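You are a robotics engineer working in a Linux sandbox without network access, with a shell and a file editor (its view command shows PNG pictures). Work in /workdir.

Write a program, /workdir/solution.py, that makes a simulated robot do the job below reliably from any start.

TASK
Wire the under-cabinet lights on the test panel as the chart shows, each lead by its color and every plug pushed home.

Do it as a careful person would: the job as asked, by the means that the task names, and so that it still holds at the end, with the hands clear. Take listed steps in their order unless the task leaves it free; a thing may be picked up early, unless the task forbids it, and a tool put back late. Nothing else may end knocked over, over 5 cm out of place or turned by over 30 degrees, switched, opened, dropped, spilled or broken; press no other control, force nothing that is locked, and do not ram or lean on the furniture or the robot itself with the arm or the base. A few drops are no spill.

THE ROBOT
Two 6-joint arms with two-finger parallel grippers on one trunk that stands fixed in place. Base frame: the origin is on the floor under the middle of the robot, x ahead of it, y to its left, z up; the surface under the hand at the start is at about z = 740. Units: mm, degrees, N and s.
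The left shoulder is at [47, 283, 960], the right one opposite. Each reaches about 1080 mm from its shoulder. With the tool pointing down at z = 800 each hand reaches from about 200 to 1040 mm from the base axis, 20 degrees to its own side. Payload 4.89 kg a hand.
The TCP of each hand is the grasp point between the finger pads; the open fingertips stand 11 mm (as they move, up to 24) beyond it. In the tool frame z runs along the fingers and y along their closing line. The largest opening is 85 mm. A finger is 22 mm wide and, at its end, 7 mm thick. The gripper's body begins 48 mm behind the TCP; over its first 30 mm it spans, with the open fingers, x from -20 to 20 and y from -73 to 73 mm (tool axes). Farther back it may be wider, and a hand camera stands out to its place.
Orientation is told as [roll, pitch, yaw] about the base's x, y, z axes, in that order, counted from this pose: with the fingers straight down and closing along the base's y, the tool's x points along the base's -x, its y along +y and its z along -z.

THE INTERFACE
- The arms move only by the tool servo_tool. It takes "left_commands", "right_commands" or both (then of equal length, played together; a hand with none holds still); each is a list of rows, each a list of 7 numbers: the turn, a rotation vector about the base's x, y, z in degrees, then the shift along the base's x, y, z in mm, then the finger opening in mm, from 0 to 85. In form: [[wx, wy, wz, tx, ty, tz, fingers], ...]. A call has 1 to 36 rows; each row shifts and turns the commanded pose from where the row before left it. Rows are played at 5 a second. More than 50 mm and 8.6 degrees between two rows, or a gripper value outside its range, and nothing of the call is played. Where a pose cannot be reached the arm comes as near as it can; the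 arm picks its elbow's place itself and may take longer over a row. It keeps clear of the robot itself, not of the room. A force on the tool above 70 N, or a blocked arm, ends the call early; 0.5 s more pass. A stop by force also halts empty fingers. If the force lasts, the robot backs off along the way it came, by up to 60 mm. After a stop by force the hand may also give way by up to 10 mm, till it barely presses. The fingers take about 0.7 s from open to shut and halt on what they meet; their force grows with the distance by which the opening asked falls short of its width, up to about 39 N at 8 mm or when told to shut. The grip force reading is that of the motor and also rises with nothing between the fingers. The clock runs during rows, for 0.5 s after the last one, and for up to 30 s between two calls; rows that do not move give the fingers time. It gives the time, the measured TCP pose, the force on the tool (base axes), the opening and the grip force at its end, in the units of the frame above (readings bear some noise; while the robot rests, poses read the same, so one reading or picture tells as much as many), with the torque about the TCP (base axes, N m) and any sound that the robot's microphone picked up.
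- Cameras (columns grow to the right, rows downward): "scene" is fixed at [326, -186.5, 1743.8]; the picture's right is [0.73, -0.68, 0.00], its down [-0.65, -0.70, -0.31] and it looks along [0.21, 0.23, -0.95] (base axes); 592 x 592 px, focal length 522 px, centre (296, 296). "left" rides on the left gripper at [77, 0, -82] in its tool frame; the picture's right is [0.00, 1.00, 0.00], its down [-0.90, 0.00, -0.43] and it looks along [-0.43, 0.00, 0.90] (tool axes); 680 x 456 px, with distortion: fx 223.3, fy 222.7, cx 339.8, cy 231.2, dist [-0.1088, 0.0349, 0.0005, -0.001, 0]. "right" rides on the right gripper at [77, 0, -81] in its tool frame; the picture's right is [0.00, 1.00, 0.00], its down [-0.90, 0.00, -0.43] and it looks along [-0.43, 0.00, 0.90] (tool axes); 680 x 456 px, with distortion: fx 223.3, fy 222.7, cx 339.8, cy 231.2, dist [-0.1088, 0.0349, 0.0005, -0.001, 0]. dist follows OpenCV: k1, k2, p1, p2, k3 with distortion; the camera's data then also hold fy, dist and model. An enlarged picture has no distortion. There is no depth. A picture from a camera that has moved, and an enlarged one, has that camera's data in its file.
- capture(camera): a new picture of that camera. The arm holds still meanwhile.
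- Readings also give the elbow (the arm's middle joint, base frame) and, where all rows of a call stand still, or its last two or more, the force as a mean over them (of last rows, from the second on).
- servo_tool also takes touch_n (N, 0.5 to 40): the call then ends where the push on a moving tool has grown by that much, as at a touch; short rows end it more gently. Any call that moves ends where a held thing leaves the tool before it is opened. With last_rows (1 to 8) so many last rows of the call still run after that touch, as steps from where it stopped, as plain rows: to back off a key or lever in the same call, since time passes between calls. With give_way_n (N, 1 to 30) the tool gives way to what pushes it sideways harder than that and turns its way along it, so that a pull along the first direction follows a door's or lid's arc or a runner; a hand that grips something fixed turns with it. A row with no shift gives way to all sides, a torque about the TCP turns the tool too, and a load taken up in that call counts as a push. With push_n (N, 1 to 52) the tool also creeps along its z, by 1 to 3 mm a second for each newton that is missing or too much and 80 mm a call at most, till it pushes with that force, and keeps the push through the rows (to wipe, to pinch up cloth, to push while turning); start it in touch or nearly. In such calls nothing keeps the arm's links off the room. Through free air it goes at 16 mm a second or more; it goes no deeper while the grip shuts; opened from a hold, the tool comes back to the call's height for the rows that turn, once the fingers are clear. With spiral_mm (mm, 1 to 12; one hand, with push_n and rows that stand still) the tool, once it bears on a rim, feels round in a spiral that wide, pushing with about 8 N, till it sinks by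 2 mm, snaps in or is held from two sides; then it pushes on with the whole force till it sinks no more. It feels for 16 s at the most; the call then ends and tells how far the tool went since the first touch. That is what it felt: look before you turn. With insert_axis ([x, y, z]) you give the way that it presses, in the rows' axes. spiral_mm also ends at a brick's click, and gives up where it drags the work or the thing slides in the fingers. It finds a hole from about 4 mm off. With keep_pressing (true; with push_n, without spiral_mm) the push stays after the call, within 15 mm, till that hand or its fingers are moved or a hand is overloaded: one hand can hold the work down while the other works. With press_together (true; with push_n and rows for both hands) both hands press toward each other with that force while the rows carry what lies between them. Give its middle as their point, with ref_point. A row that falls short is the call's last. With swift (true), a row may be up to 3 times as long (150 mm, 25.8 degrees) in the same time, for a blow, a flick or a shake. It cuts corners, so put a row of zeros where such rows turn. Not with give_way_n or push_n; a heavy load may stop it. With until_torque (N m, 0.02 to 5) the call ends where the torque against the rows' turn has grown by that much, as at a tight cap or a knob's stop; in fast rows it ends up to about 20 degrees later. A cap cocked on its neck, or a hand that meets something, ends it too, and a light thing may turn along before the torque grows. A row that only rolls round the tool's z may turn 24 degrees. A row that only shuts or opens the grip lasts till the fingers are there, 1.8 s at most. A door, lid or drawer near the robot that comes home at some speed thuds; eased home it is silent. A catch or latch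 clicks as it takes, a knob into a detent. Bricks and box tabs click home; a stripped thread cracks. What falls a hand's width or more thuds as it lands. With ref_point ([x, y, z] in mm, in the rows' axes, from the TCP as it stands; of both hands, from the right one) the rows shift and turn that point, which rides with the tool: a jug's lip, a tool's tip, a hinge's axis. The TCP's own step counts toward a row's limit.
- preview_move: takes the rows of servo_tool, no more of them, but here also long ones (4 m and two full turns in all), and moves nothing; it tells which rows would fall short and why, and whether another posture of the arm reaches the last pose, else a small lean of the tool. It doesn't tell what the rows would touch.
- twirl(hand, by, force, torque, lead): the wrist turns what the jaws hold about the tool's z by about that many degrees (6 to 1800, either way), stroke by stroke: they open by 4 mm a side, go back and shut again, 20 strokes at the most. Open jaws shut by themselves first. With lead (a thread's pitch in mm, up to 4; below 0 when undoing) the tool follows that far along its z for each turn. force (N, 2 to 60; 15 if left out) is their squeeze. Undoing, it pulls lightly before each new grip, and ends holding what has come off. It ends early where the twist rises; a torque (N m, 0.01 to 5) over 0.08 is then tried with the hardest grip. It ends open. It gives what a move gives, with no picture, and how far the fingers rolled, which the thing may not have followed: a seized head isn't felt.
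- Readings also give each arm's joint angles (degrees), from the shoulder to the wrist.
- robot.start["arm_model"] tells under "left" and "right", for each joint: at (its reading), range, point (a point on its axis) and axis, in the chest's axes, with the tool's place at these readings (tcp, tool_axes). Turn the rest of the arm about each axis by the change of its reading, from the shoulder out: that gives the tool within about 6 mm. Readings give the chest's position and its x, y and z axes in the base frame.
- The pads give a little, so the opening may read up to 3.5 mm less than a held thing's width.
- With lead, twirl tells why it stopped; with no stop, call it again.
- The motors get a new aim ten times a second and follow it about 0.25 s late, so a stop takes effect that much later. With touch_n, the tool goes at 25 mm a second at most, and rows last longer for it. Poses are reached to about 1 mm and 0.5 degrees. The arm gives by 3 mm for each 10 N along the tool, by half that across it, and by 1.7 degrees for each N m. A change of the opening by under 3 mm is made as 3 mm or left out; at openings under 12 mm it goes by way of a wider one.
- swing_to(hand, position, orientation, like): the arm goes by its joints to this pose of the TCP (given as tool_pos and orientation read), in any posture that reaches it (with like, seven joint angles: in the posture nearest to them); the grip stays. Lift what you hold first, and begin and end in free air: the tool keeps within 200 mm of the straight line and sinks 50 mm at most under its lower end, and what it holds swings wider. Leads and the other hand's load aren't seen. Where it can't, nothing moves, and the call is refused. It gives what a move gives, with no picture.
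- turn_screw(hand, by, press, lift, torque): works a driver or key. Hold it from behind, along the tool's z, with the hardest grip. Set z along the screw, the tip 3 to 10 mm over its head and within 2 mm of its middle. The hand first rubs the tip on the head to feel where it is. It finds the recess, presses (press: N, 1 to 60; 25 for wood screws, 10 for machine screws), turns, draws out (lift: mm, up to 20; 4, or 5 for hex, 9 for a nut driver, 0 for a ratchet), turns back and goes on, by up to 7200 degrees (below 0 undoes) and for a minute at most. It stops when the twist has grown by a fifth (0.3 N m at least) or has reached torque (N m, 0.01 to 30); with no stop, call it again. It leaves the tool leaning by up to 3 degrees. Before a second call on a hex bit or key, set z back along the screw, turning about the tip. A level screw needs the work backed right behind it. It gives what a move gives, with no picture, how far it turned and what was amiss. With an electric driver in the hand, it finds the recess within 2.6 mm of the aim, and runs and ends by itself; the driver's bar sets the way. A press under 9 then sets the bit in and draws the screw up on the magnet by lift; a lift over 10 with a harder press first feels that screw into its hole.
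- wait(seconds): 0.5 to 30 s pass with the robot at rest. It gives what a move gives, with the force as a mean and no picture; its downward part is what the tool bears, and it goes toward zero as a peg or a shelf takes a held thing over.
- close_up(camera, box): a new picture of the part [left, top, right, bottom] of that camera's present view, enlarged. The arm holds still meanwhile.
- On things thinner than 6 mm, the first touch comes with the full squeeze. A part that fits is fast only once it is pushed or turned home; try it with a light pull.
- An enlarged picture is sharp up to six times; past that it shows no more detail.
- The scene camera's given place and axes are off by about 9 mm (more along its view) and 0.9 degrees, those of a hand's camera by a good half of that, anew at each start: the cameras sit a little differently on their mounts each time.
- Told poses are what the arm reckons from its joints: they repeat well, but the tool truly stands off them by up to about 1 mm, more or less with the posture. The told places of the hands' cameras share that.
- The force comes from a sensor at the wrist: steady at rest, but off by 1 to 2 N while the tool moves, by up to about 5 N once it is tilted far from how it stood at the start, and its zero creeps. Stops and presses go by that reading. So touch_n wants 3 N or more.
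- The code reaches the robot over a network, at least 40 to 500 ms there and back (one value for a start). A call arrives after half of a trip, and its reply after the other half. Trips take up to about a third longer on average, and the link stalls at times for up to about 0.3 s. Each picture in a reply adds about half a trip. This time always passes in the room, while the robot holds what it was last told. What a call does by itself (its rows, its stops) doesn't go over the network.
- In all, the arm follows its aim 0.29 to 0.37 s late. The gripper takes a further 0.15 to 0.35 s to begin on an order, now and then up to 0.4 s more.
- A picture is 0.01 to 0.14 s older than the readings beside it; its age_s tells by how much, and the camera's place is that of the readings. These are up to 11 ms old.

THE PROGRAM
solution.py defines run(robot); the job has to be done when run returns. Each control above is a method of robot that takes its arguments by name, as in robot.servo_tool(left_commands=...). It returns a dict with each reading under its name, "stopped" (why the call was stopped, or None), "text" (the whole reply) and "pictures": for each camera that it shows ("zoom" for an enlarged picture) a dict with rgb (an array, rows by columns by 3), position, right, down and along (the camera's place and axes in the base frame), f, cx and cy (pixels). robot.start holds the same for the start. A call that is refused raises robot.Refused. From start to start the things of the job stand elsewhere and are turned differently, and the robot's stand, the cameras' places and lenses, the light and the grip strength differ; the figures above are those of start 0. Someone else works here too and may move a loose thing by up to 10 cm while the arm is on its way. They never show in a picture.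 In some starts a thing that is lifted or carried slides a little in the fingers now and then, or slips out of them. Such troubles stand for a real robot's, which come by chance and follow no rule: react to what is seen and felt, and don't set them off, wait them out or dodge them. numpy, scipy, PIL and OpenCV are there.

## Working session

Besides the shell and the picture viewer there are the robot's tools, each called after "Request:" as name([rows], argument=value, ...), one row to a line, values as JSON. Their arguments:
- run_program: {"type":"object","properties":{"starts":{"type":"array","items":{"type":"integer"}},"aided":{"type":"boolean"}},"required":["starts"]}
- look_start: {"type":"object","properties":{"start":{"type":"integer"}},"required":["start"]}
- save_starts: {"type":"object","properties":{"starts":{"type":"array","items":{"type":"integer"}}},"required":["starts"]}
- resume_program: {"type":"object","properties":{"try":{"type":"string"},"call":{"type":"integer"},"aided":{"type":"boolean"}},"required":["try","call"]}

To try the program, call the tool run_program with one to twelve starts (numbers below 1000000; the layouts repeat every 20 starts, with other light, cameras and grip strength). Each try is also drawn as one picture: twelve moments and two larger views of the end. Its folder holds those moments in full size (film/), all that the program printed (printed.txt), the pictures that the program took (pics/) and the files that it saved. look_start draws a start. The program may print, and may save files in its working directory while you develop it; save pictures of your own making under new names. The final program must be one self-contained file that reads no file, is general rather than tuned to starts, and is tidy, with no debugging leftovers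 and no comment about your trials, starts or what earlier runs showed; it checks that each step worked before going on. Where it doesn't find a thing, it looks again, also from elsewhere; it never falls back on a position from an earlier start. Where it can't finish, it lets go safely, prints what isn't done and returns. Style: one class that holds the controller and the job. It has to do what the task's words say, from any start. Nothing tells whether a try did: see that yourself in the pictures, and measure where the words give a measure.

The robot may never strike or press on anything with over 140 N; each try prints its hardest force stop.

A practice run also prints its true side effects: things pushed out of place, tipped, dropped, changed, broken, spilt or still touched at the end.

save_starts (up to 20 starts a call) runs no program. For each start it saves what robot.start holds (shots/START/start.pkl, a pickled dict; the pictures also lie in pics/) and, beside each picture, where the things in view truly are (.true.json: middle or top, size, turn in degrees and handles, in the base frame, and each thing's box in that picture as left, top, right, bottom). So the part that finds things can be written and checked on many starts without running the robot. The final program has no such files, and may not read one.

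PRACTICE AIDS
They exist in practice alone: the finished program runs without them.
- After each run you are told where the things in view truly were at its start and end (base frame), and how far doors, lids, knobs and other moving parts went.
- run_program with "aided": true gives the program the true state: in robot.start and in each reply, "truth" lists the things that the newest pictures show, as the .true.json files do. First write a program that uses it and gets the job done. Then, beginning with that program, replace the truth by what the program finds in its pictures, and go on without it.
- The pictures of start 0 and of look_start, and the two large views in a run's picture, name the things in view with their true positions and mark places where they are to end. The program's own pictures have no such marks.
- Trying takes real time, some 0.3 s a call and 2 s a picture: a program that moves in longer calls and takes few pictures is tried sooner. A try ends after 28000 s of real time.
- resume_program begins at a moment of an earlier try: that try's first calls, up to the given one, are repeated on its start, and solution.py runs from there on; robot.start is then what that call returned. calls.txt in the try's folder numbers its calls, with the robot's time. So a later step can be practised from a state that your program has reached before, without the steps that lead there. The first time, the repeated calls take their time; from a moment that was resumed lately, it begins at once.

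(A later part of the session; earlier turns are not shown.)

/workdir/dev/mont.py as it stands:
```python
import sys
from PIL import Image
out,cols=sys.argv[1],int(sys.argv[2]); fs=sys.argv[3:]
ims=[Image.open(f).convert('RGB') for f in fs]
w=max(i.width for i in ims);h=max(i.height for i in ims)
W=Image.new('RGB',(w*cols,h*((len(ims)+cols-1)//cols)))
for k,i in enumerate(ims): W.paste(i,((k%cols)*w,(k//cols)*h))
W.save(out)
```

```bash
cd /workdir; python dev/mont.py pics/m.png 2 runs/006_start3/sv01.png runs/006_start3/sv05.png runs/006_start5/sv01.png runs/006_start5/sv05.png; sed -n '/^def run/,$p' runs/006_start3/solution.py; cat runs/006_start3/log.txt | head -70
```

```text
def run(robot):
    w=Dev(robot); w.find_panel()
    for h in SIDES: w.calibrate(h)
    def relay(h,lead,tip,snap=False):
        path=lead['path']; k=len(path)//2; a=path[k]; t=path[k+2]-path[k-2]
        out=np.degrees(np.arctan2(t[1],t[0]))
        mid=np.mean([p[:2] for p in lead['plugs']],0); d=mid-a; ly=np.degrees(np.arctan2(d[1],d[0]))
        yaw=w.wrap(out,180); turn=yaw-ly
        w.gap[h]=24
        w.travel(h,[*a,95,0,0,yaw]); w.move(h,[*a,33,0,0,yaw],step=20)
        w.move(h,[*a,15,0,0,yaw],step=2,touch_n=3); z=w.pose(h)[2]+1.2
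        w.move(h,[*a,z,0,0,yaw]); w.grip(h,0)
        pts=[[*(a+d*(1-np.cos(q))),z+250*np.sin(q),0,0,yaw] for q in np.radians([20,45,70,90])]
        w.move(h,*pts,step=25)
        if snap: robot.capture(camera='scene')
        w.move(h,[tip[0]+10,tip[1],z+250,0,0,turn],step=25,settle=3)
        if snap: robot.capture(camera='scene')
        pts=[[tip[0]+10-215*np.sin(q),tip[1],z+1+215*np.cos(q),0,0,turn] for q in np.radians([0,15,30,45,60,75,90])]
        w.move(h,*pts[:4],step=18)
        if snap: robot.capture(camera='scene')
        w.move(h,*pts[4:],step=18)
        w.grip(h,24)
    def get(leads,c,v): return min((l for l in leads if l['colour']==c),key=lambda l:abs(l['path'][:,1].mean()-v))
    m,leads=w.survey('left')
    relay('left',get(leads,'white',300),(-230,420),True)
    m,leads=w.survey('left')
    relay('left',get(leads,'yellow',0),(-240,0),True)
    m,leads=w.survey('left')
    relay('left',get(leads,'black',0),(-240,200))
    m,leads=w.survey('left')
    relay('right',get(leads,'white',-400),(-240,-180))
    m,leads=w.survey('right')
  2 l n9 [430.2, 519.0, 380.0, -0.2, -0.1, 0.0] [0.2, 0.1, 0.3] gap 85.3 
  5 r n8 [429.1, -520.1, 379.3, 0.1, -0.2, 0.0] [0.2, 0.0, -0.2] gap 85.3 
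  8 l n13 [559.6, -0.4, 419.4, 0.1, 0.0, 0.0] [0.1, 0.4, -0.6] gap 85.3 
  11 l n8 [-35.7, 0.0, 119.4, 0.1, -25.1, 0.1] [0.0, 0.1, -0.2] gap 85.3 
  13 l n5 [-25.4, 0.6, 104.2, -0.2, -0.1, 0.2] [-0.2, 0.1, 0.0] gap 85.3 
  16 l n7 [-20.7, 0.2, 99.4, -0.1, -4.9, 39.8] [0.0, 0.0, 0.0] gap 85.3 
  20 l n15 [-20.1, 0.2, 99.5, 0.0, -4.9, -40.0] [0.5, 0.4, 0.1] gap 85.3 
  23 l n13 [-24.7, 160.0, 99.1, 0.2, -24.8, -0.4] [0.2, 0.1, -0.7] gap 85.3 
  27 l n13 [-24.4, -160.4, 99.6, 0.0, -9.8, 0.0] [0.2, 0.0, -0.4] gap 85.3 
  32 l n20 [-241.3, 528.9, 379.2, -0.2, 0.0, -0.1] [0.2, -0.4, 0.5] gap 85.3 
  36 r n16 [-34.9, -0.6, 119.9, -0.1, -25.0, 0.2] [-0.7, -0.8, 2.1] gap 85.3 
  38 r n5 [-25.1, -0.6, 105.2, 0.2, -0.3, 0.1] [-0.5, 0.2, 0.2] gap 85.3 
  40 r n7 [-19.8, -0.6, 100.3, -0.1, -5.2, 40.1] [-0.6, -0.6, 0.4] gap 85.3 
  45 r n16 [-19.9, -1.0, 99.9, 0.1, -4.8, -40.0] [-0.3, -0.3, 0.6] gap 85.3 
  48 r n13 [-25.1, -161.4, 100.3, -0.1, -25.0, 0.0] [-0.4, -0.6, 1.5] gap 85.3 
  50 r n3 [-24.8, -220.6, 100.7, 0.0, -10.0, -0.1] [-0.5, -0.2, 0.2] gap 85.3 
  53 r n10 [-29.5, -1.3, 100.7, 19.9, -15.1, -0.1] [-0.4, -0.3, 0.9] gap 85.3 
  57 r n16 [-240.4, -510.5, 379.9, 0.2, -0.2, 0.1] [0.0, -0.4, -0.2] gap 85.3 
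  61 l n14 [-150.7, -20.6, 488.1, 0.1, 0.1, -0.1] [0.0, 0.3, -0.1] gap 85.3 
SURVEY 1 white  c4 n376 [[-112, 25, 27], [-75, -51, 25]] | white  c2 n376 [[-64, 115, -11], [-49, 199, -9]] | white  c3 n376 [[-58, -306, 7], [-45, -389, 7]] | yellow  c2 n372 [[-123, -148, 19], [-98, -229, 15]] | black  c3 n372 [[-52, 72, -1], [-51, 156, 3]]
  68 l n14 [-227.4, 190.8, 93.7, 0.0, 0.2, 84.9] [0.0, -0.1, 0.4] gap 24.4 
  70 l n5 [-227.6, 191.2, 31.3, 0.0, 0.3, 84.9] [0.1, 0.0, 0.5] gap 24.4 
  72 l n10 [-227.7, 191.2, 24.3, 0.0, 0.2, 84.9] [0.1, -0.1, 1.1] gap 24.4 {'touch_n': 3} stopped in row 6 (left hand): the force on the tool changed by as much as was asked; the commanded pose now lies on the row's line, as far along as the tool got
  73 l n2 [-226.4, 191.4, 25.3, 0.0, 0.3, 84.9] [-0.4, -0.1, 0.6] gap 24.4 
  75 l n3 [-226.5, 191.2, 25.4, -0.3, -0.2, 84.9] [-0.1, -0.7, 0.2] gap 3.1 
  79 l n16 [-56.3, 156.6, 275.4, -0.3, -0.2, 84.9] [-0.7, 0.1, -0.1] gap 3.1 
  83 l n16 [-220.4, 419.4, 274.8, 0.0, 0.0, 96.7] [0.5, -0.9, -0.5] gap 3.1 
  87 l n15 [-372.2, 419.5, 178.3, 0.0, 0.0, 96.7] [0.7, -0.3, 0.8] gap 3.1 
  89 l n13 [-409.2, 419.4, 126.4, 0.0, 0.0, 96.7] [0.4, -0.2, 0.1] gap 2.7  left hand out of reach, approached as far as the arm can: row 5 (row 5: the arm would meet the robot's body; short by 6.0 mm and 0.0 degrees)
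  91 l n3 [-409.3, 419.4, 126.4, 0.0, 0.0, 96.7] [0.2, -0.3, 0.4] gap 23.9 
  95 l n18 [-125.9, -18.4, 588.4, -0.3, -0.4, 0.6] [0.0, -0.3, 0.1] gap 23.9  left hand out of reach, approached as far as the arm can: row 17 (row 17: joint 3 at its end (1 is at the shoulder); short by 4.0 mm and 0.0 degrees)
SURVEY 2 white  c3 n376 [[-75, -51, 25], [-113, 24, 27]] | white  c3 n372 [[-283, 383, 5], [-280, 449, 1]] | white  c4 n376 [[-46, -389, 7], [-58, -305, 9]] | yellow  c2 n372 [[-123, -148, 19], [-98, -228, 17]] | black  c2 n372 [[-52, 72, -1], [-51, 155, 1]]
  103 l n15 [-272.7, -240.4, 95.0, 0.1, 0.3, -75.7] [-0.1, -0.1, 0.3] gap 23.9 
  104 l n5 [-272.6, -240.5, 32.6, 0.1, 0.3, -75.7] [0.1, 0.1, 0.1] gap 23.9 
  106 l n10 [-272.5, -240.8, 24.3, 0.1, 0.3, -75.7] [0.3, 0.3, 1.7] gap 23.9 {'touch_n': 3} stopped in row 7 (left hand): the force on the tool changed by as much as was asked; the commanded pose now lies on the row's line, as far along as the tool got
  108 l n2 [-272.5, -240.0, 25.1, 0.1, -0.3, -75.3] [0.4, -0.3, 0.2] gap 23.9 
  110 l n3 [-272.6, -240.0, 25.0, 0.1, -0.2, -75.3] [0.0, 0.3, 0.5] gap 2.7 
  114 l n16 [-110.4, -187.2, 274.8, 0.0, -0.2, -75.3] [-0.6, -0.1, -0.4] gap 2.7 
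  117 l n12 [-230.7, 1.0, 274.7, 0.2, 0.0, -93.3] [0.2, -0.3, -0.3] gap 2.7 
  121 l n15 [-382.6, 0.5, 178.8, 0.0, -0.3, -93.3] [0.1, -0.1, 0.0] gap 2.3 
  124 l n13 [-445.3, 0.9, 26.5, 0.0, -0.3, -93.3] [0.0, 0.1, 0.3] gap 2.3 
  126 l n3 [-445.2, 0.9, 26.5, 0.0, -0.3, -93.3] [0.0, -0.5, 0.1] gap 23.5 
  130 l n16 [-150.0, -19.6, 489.2, 0.2, -0.1, 0.1] [-0.5, 0.4, -0.1] gap 23.5 
SURVEY 3 white  c3 n376 [[-75, -51, 25], [-112, 25, 27]] | white  c4 n372 [[-283, 384, 5], [-280, 450, -1]] | white  c3 n376 [[-58, -306, 7], [-46, -389, 7]] | yellow  c2 n372 [[-281, 37, -5], [-281, -32, 7]] | black  c3 n372 [[-52, 72, -1], [-51, 156, 1]]
  138 l n14 [-226.3, 113.9, 94.1, 0.2, -0.2, 86.1] [0.1, -0.3, 0.6] gap 23.5 
  140 l n5 [-226.3, 114.0, 32.3, 0.2, -0.2, 86.1] [0.0, 0.2, 0.5] gap 23.5 
  141 l n10 [-226.0, 114.0, 24.2, 0.1, -0.2, 86.1] [-0.2, -0.1, 1.5] gap 23.5 {'touch_n': 3} stopped in row 7 (left hand): the force on the tool changed by as much as was asked; the commanded pose now lies on the row's line, as far along as the tool got
  143 l n2 [-226.0, 114.1, 25.5, -0.3, 0.1, 86.1] [0.1, 0.0, 0.0] gap 23.5 
  145 l n3 [-226.0, 114.0, 25.6, -0.3, 0.1, 86.1] [0.2, 0.1, 0.5] gap 2.3 
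  149 l n16 [-51.7, 114.9, 275.3, -0.3, 0.1, 86.1] [-0.4, 0.5, -0.2] gap 1.7 
  152 l n11 [-230.6, 200.6, 275.0, -0.1, 0.0, 86.0] [0.1, 0.2, -0.1] gap 1.3 
  155 l n15 [-382.3, 200.1, 178.0, -0.1, -0.1, 86.0] [0.7, 0.2, 0.0] gap 0.0 
  159 l n13 [-445.0, 200.6, 27.6, -0.1, -0.1, 86.1] [-0.5, 0.1, 2.7] gap 0.0 
  161 l n3 [-445.0, 200.6, 27.6, -0.1, -0.1, 86.0] [0.1, 0.1, 0.0] gap 23.9 
  165 l n16 [-150.6, -19.7, 489.4, 0.2, 0.1, -0.1] [-0.2, 0.4, -0.3] gap 23.9 
SURVEY 4 white  c4 n376 [[-112, 25, 27], [-75, -51, 25]] | white  c3 n372 [[-283, 384, 5], [-280, 450, -1]] | white  c3 n376 [[-46, -389, 7], [-58, -306, 7]] | yellow  c2 n372 [[-281, 37, -5], [-281, -32, 7]] | black  c3 n368 [[-272, 236, -3], [-284, 166, 9]]
  172 l n14 [-239.7, 531.0, 380.2, -0.2, 0.0, 0.0] [-0.3, -0.3, 0.0] gap 23.9 
  176 r n13 [-223.6, -365.0, 94.7, 0.0, -0.2, -75.4] [-0.1, -0.1, 0.3] gap 24.4 
  177 r n5 [-224.3, -365.1, 33.2, 0.0, -0.2, -75.4] [0.2, -0.1, 0.3] gap 24.4 
  179 r n10 [-224.2, -365.0, 24.4, 0.0, -0.1, -75.4] [0.0, 0.2, 0.3] gap 24.4 {'touch_n': 3} stopped in row 7 (right hand): the force on the tool changed by as much as was asked; the commanded pose now lies on the row's line, as far along as the tool got
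  180 r n2 [-224.1, -365.1, 25.5, 0.0, -0.2, -75.4] [-0.2, 0.1, 0.1] gap 24.4 
  182 r n3 [-224.1, -365.1, 25.6, 0.0, -0.2, -75.4] [0.0, 0.3, 0.3] gap 2.7 
  186 r n16 [-52.1, -347.5, 275.1, 0.0, -0.2, -75.4] [-0.6, -0.2, 0.0] gap 2.3 
  190 r n13 [-230.1, -179.4, 275.1, -0.2, -0.2, -81.3] [0.1, -0.2, 0.2] gap 2.1 
  194 r n15 [-381.9, -179.9, 178.7, -0.2, -0.2, -81.3] [0.3, 0.0, 0.7] gap 1.7 
  197 r n13 [-445.0, -180.2, 27.5, 0.0, 0.0, -81.3] [-0.5, 0.0, 0.6] gap 1.7 
  199 r n3 [-444.9, -180.1, 26.0, 0.0, 0.0, -81.3] [0.1, 0.0, 0.5] gap 23.5 
  202 r n15 [-150.4, -19.7, 489.4, -0.1, -0.2, -0.1] [-0.4, -0.3, -0.6] gap 23.5 
SURVEY 5 white  c3 n372 [[-113, 24, 27], [-76, -52, 25]] | white  c3 n372 [[-283, 384, 7], [-280, 449, -1]] | white  c3 n372 [[-277, -158, -7], [-274, -218, 1]] | yellow  c2 n372 [[-281, -33, 7], [-281, 36, -5]] | black  c3 n368 [[-284, 164, 5], [-272, 233, -9]]
```

View /workdir/pics/m.png

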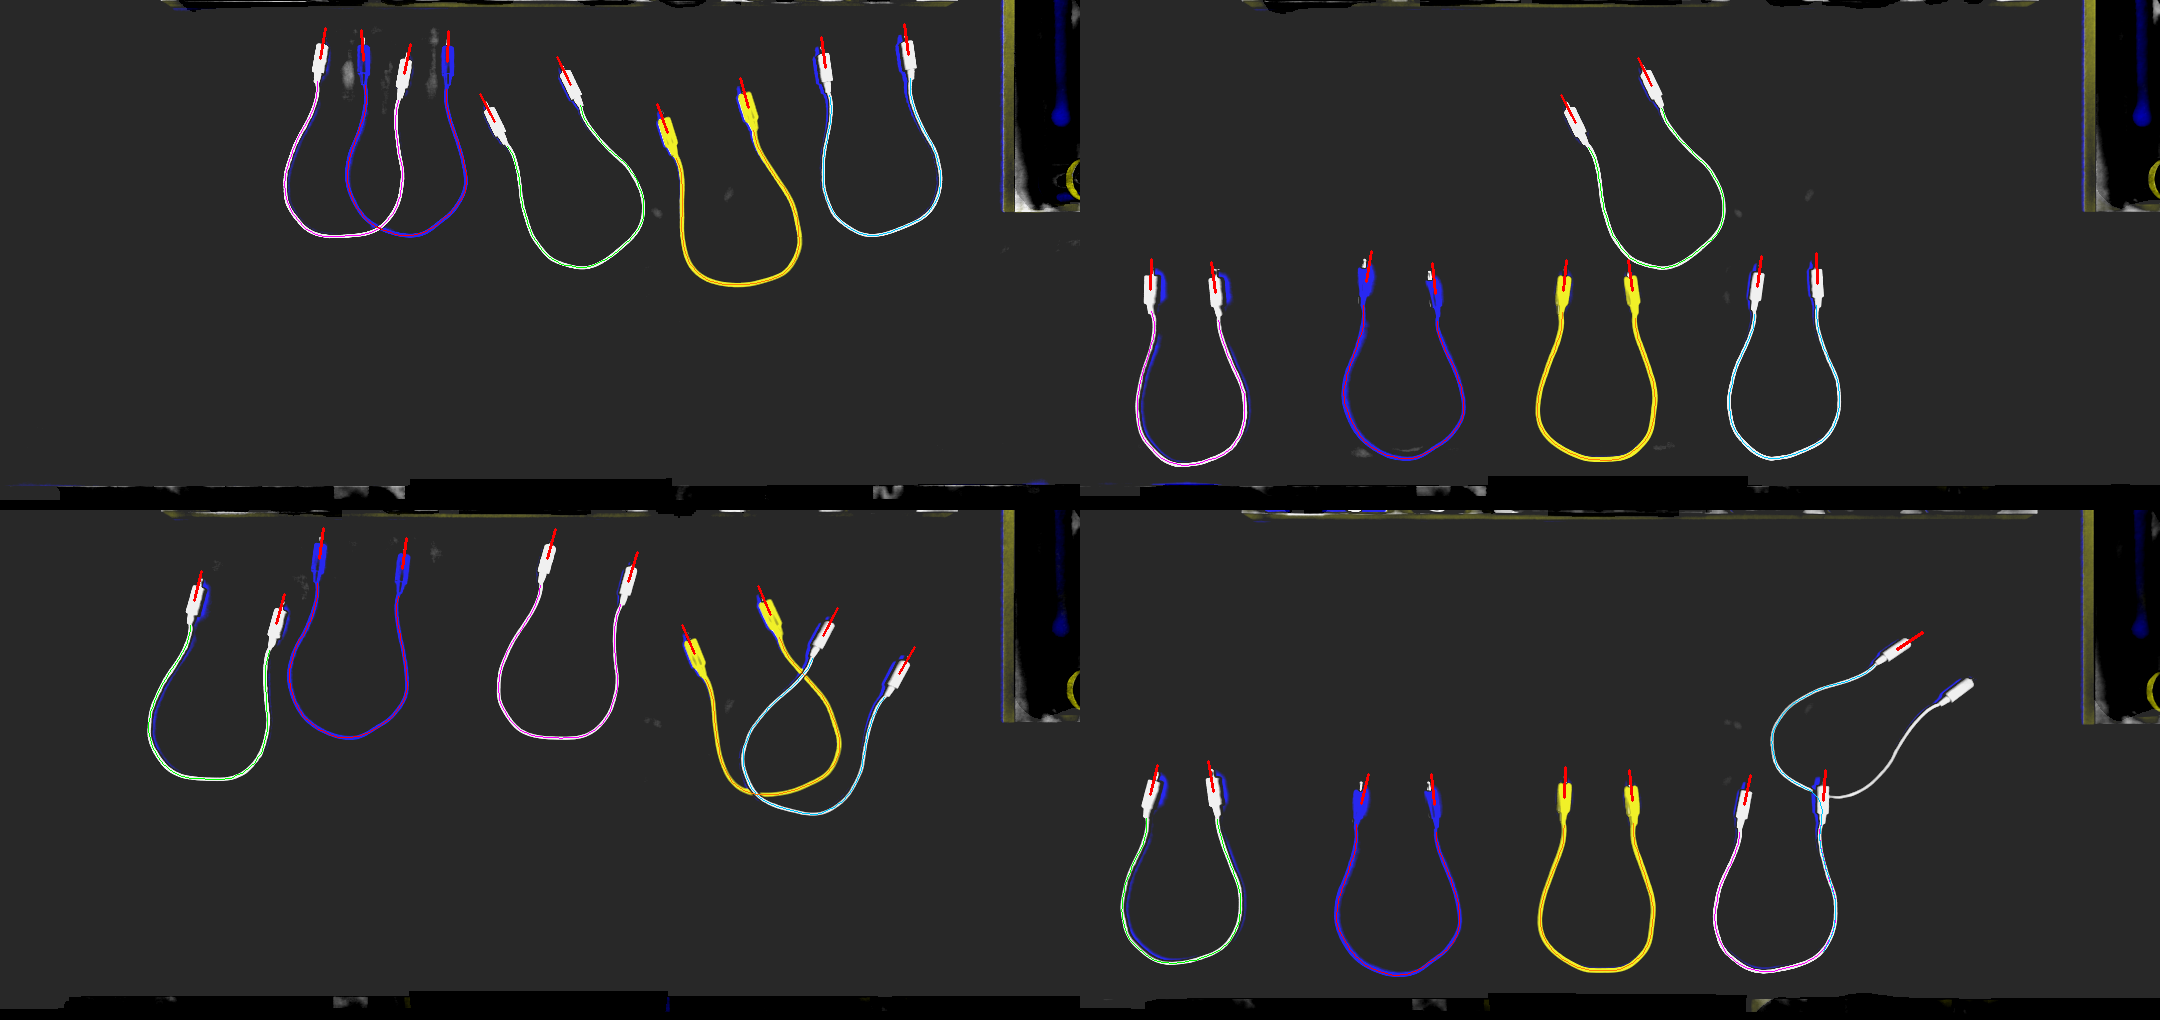

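```bash
cd /workdir; grep -n -A11 "TEST 0 0 s\|TEST 1 0 m\|TEST 0 -2 m" runs/007_start13/log.txt | cut -c1-330; ls runs/007_start13/pics | tail -30
```

```text
23:TEST 0 0 s
24-  58 l n6 [-36.7, 0.5, 49.2, 0.3, 0.0, -0.1] [0.0, 0.1, 0.5] gap 12.2 
25-{'1': array([ 0.        , -0.03157854, 29.95325279])}
26-  60 l n3 [-28.4, 0.4, 49.3, 0.3, 0.0, -0.1] [-0.1, -0.1, 1.0] gap 12.2 
27-  65 l n3 [-12.8, 0.4, 50.3, 0.7, 4.7, -0.1] [-2.4, -1.6, 0.4] gap 12.2 {'push_n': 24, 'insert_axis': [1, 0, 0], 'spiral_mm': 4} the left tool went since the first touch: [8.4, 0.0, 1.5] heard: snap stopped in row 3 (left hand): it sank and bears again, or is held from two sides; the commanded pose is now the measured one
28-  67 l n3 [-12.9, 0.4, 50.2, 0.7, 4.6, -0.0] [-1.1, -0.4, 0.5] gap 12.2 
29-  68 l n5 [-14.7, 0.3, 48.7, 0.0, 0.1, -0.0] [0.1, 0.2, -3.1] gap 12.2 
30-  70 l n6 [-14.8, 0.3, 48.7, 0.0, -0.2, -0.0] [6.2, 0.1, -4.8] gap 12.2 
31-  72 l n5 [-16.0, 0.6, 48.5, 0.0, -0.3, -0.0] [8.7, 0.0, -5.6] gap 12.2 
32-  75 l n10 [-35.4, 0.6, 49.4, 0.0, 0.0, -0.0] [0.5, 0.6, 0.3] gap 12.2  heard: pop
33-TEST 0 0 p
34-  77 l n3 [-36.1, -0.0, 49.5, 0.0, 0.0, -0.0] [0.2, 0.9, 0.0] gap 12.2 
--
43:TEST 1 0 m
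44-  91 l n3 [-36.1, 1.6, 48.7, 0.1, 0.2, 0.1] [1.0, 0.5, 0.3] gap 12.2 
45-{'1': array([ 0.        ,  0.26836443, 29.88799047])}
46-  93 l n4 [-27.9, 1.4, 48.6, 0.1, 0.2, 0.1] [-0.6, 0.0, 0.3] gap 12.2 
47-  96 l n13 [-14.2, 0.8, 48.9, -0.2, 0.6, -0.2] [-13.8, -1.3, 2.6] gap 12.2 {'touch_n': 22} heard: snap
48-  98 l n3 [-14.2, 0.8, 48.9, -0.2, 0.6, -0.2] [-13.9, -1.5, 2.6] gap 12.2 
49-  100 l n5 [-14.4, 0.8, 48.7, -0.2, 0.0, -0.2] [-9.8, -1.5, 1.4] gap 12.2 
50-  102 l n6 [-14.5, 0.8, 48.6, -0.2, -0.3, -0.2] [-3.9, -1.8, 0.3] gap 12.2 
51-  103 l n5 [-14.7, 0.8, 48.5, -0.2, -0.6, -0.2] [2.8, -2.3, -1.0] gap 12.2 
52-  106 l n9 [-32.0, 1.2, 48.3, 0.2, -0.6, 0.3] [0.1, 0.3, -0.1] gap 12.2  heard: pop
53-TEST 2 0 m
54-  108 l n3 [-35.5, 1.7, 49.2, -0.1, -0.1, -0.2] [0.7, 0.2, -0.3] gap 12.2 
--
93:TEST 0 -2 m
94-  174 l n3 [-36.2, 0.4, 47.4, 0.1, 0.0, 0.1] [0.6, 0.1, 0.6] gap 12.2 
95-{'1': array([0.00000000e+00, 2.34661102e-02, 2.99548612e+01])}
96-  176 l n3 [-28.2, 0.5, 47.2, 0.1, 0.0, 0.1] [0.0, -0.2, 0.0] gap 12.2 
97-  179 l n14 [-13.9, 0.2, 48.5, 0.2, 0.6, 0.1] [-13.5, 2.3, 4.0] gap 11.9 {'touch_n': 22} heard: snap
98-  181 l n3 [-13.9, 0.2, 48.5, 0.2, 0.6, 0.1] [-13.2, 2.2, 3.9] gap 11.9 
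99-  183 l n5 [-14.2, 0.6, 48.3, -0.4, -0.1, -0.3] [-8.0, 0.6, 3.7] gap 11.9 
100-  185 l n6 [-14.4, 0.5, 48.1, -0.2, -0.6, -0.2] [-0.5, 0.3, 2.9] gap 11.9 
101-  186 l n5 [-14.5, 0.5, 47.8, -0.2, -0.9, -0.3] [4.1, -0.9, 2.5] gap 11.9 
102-  189 l n10 [-32.3, 0.9, 47.0, -0.2, -0.6, -0.3] [0.4, 0.1, -0.3] gap 11.9  heard: pop
103-TEST 3 0 s
104-  191 l n3 [-35.6, 2.8, 49.1, 0.0, 0.1, 0.2] [0.3, -0.2, 0.1] gap 11.9 
034_zoom.json
034_zoom.png
035_zoom.json
035_zoom.png
039_zoom.json
039_zoom.png
048_zoom.json
048_zoom.png
060_zoom.json
060_zoom.png
071_zoom.json
071_zoom.png
083_zoom.json
083_zoom.png
094_zoom.json
094_zoom.png
105_zoom.json
105_zoom.png
116_zoom.json
116_zoom.png
126_zoom.json
126_zoom.png
137_zoom.json
137_zoom.png
148_zoom.json
148_zoom.png
158_zoom.json
158_zoom.png
168_zoom.json
168_zoom.png
```

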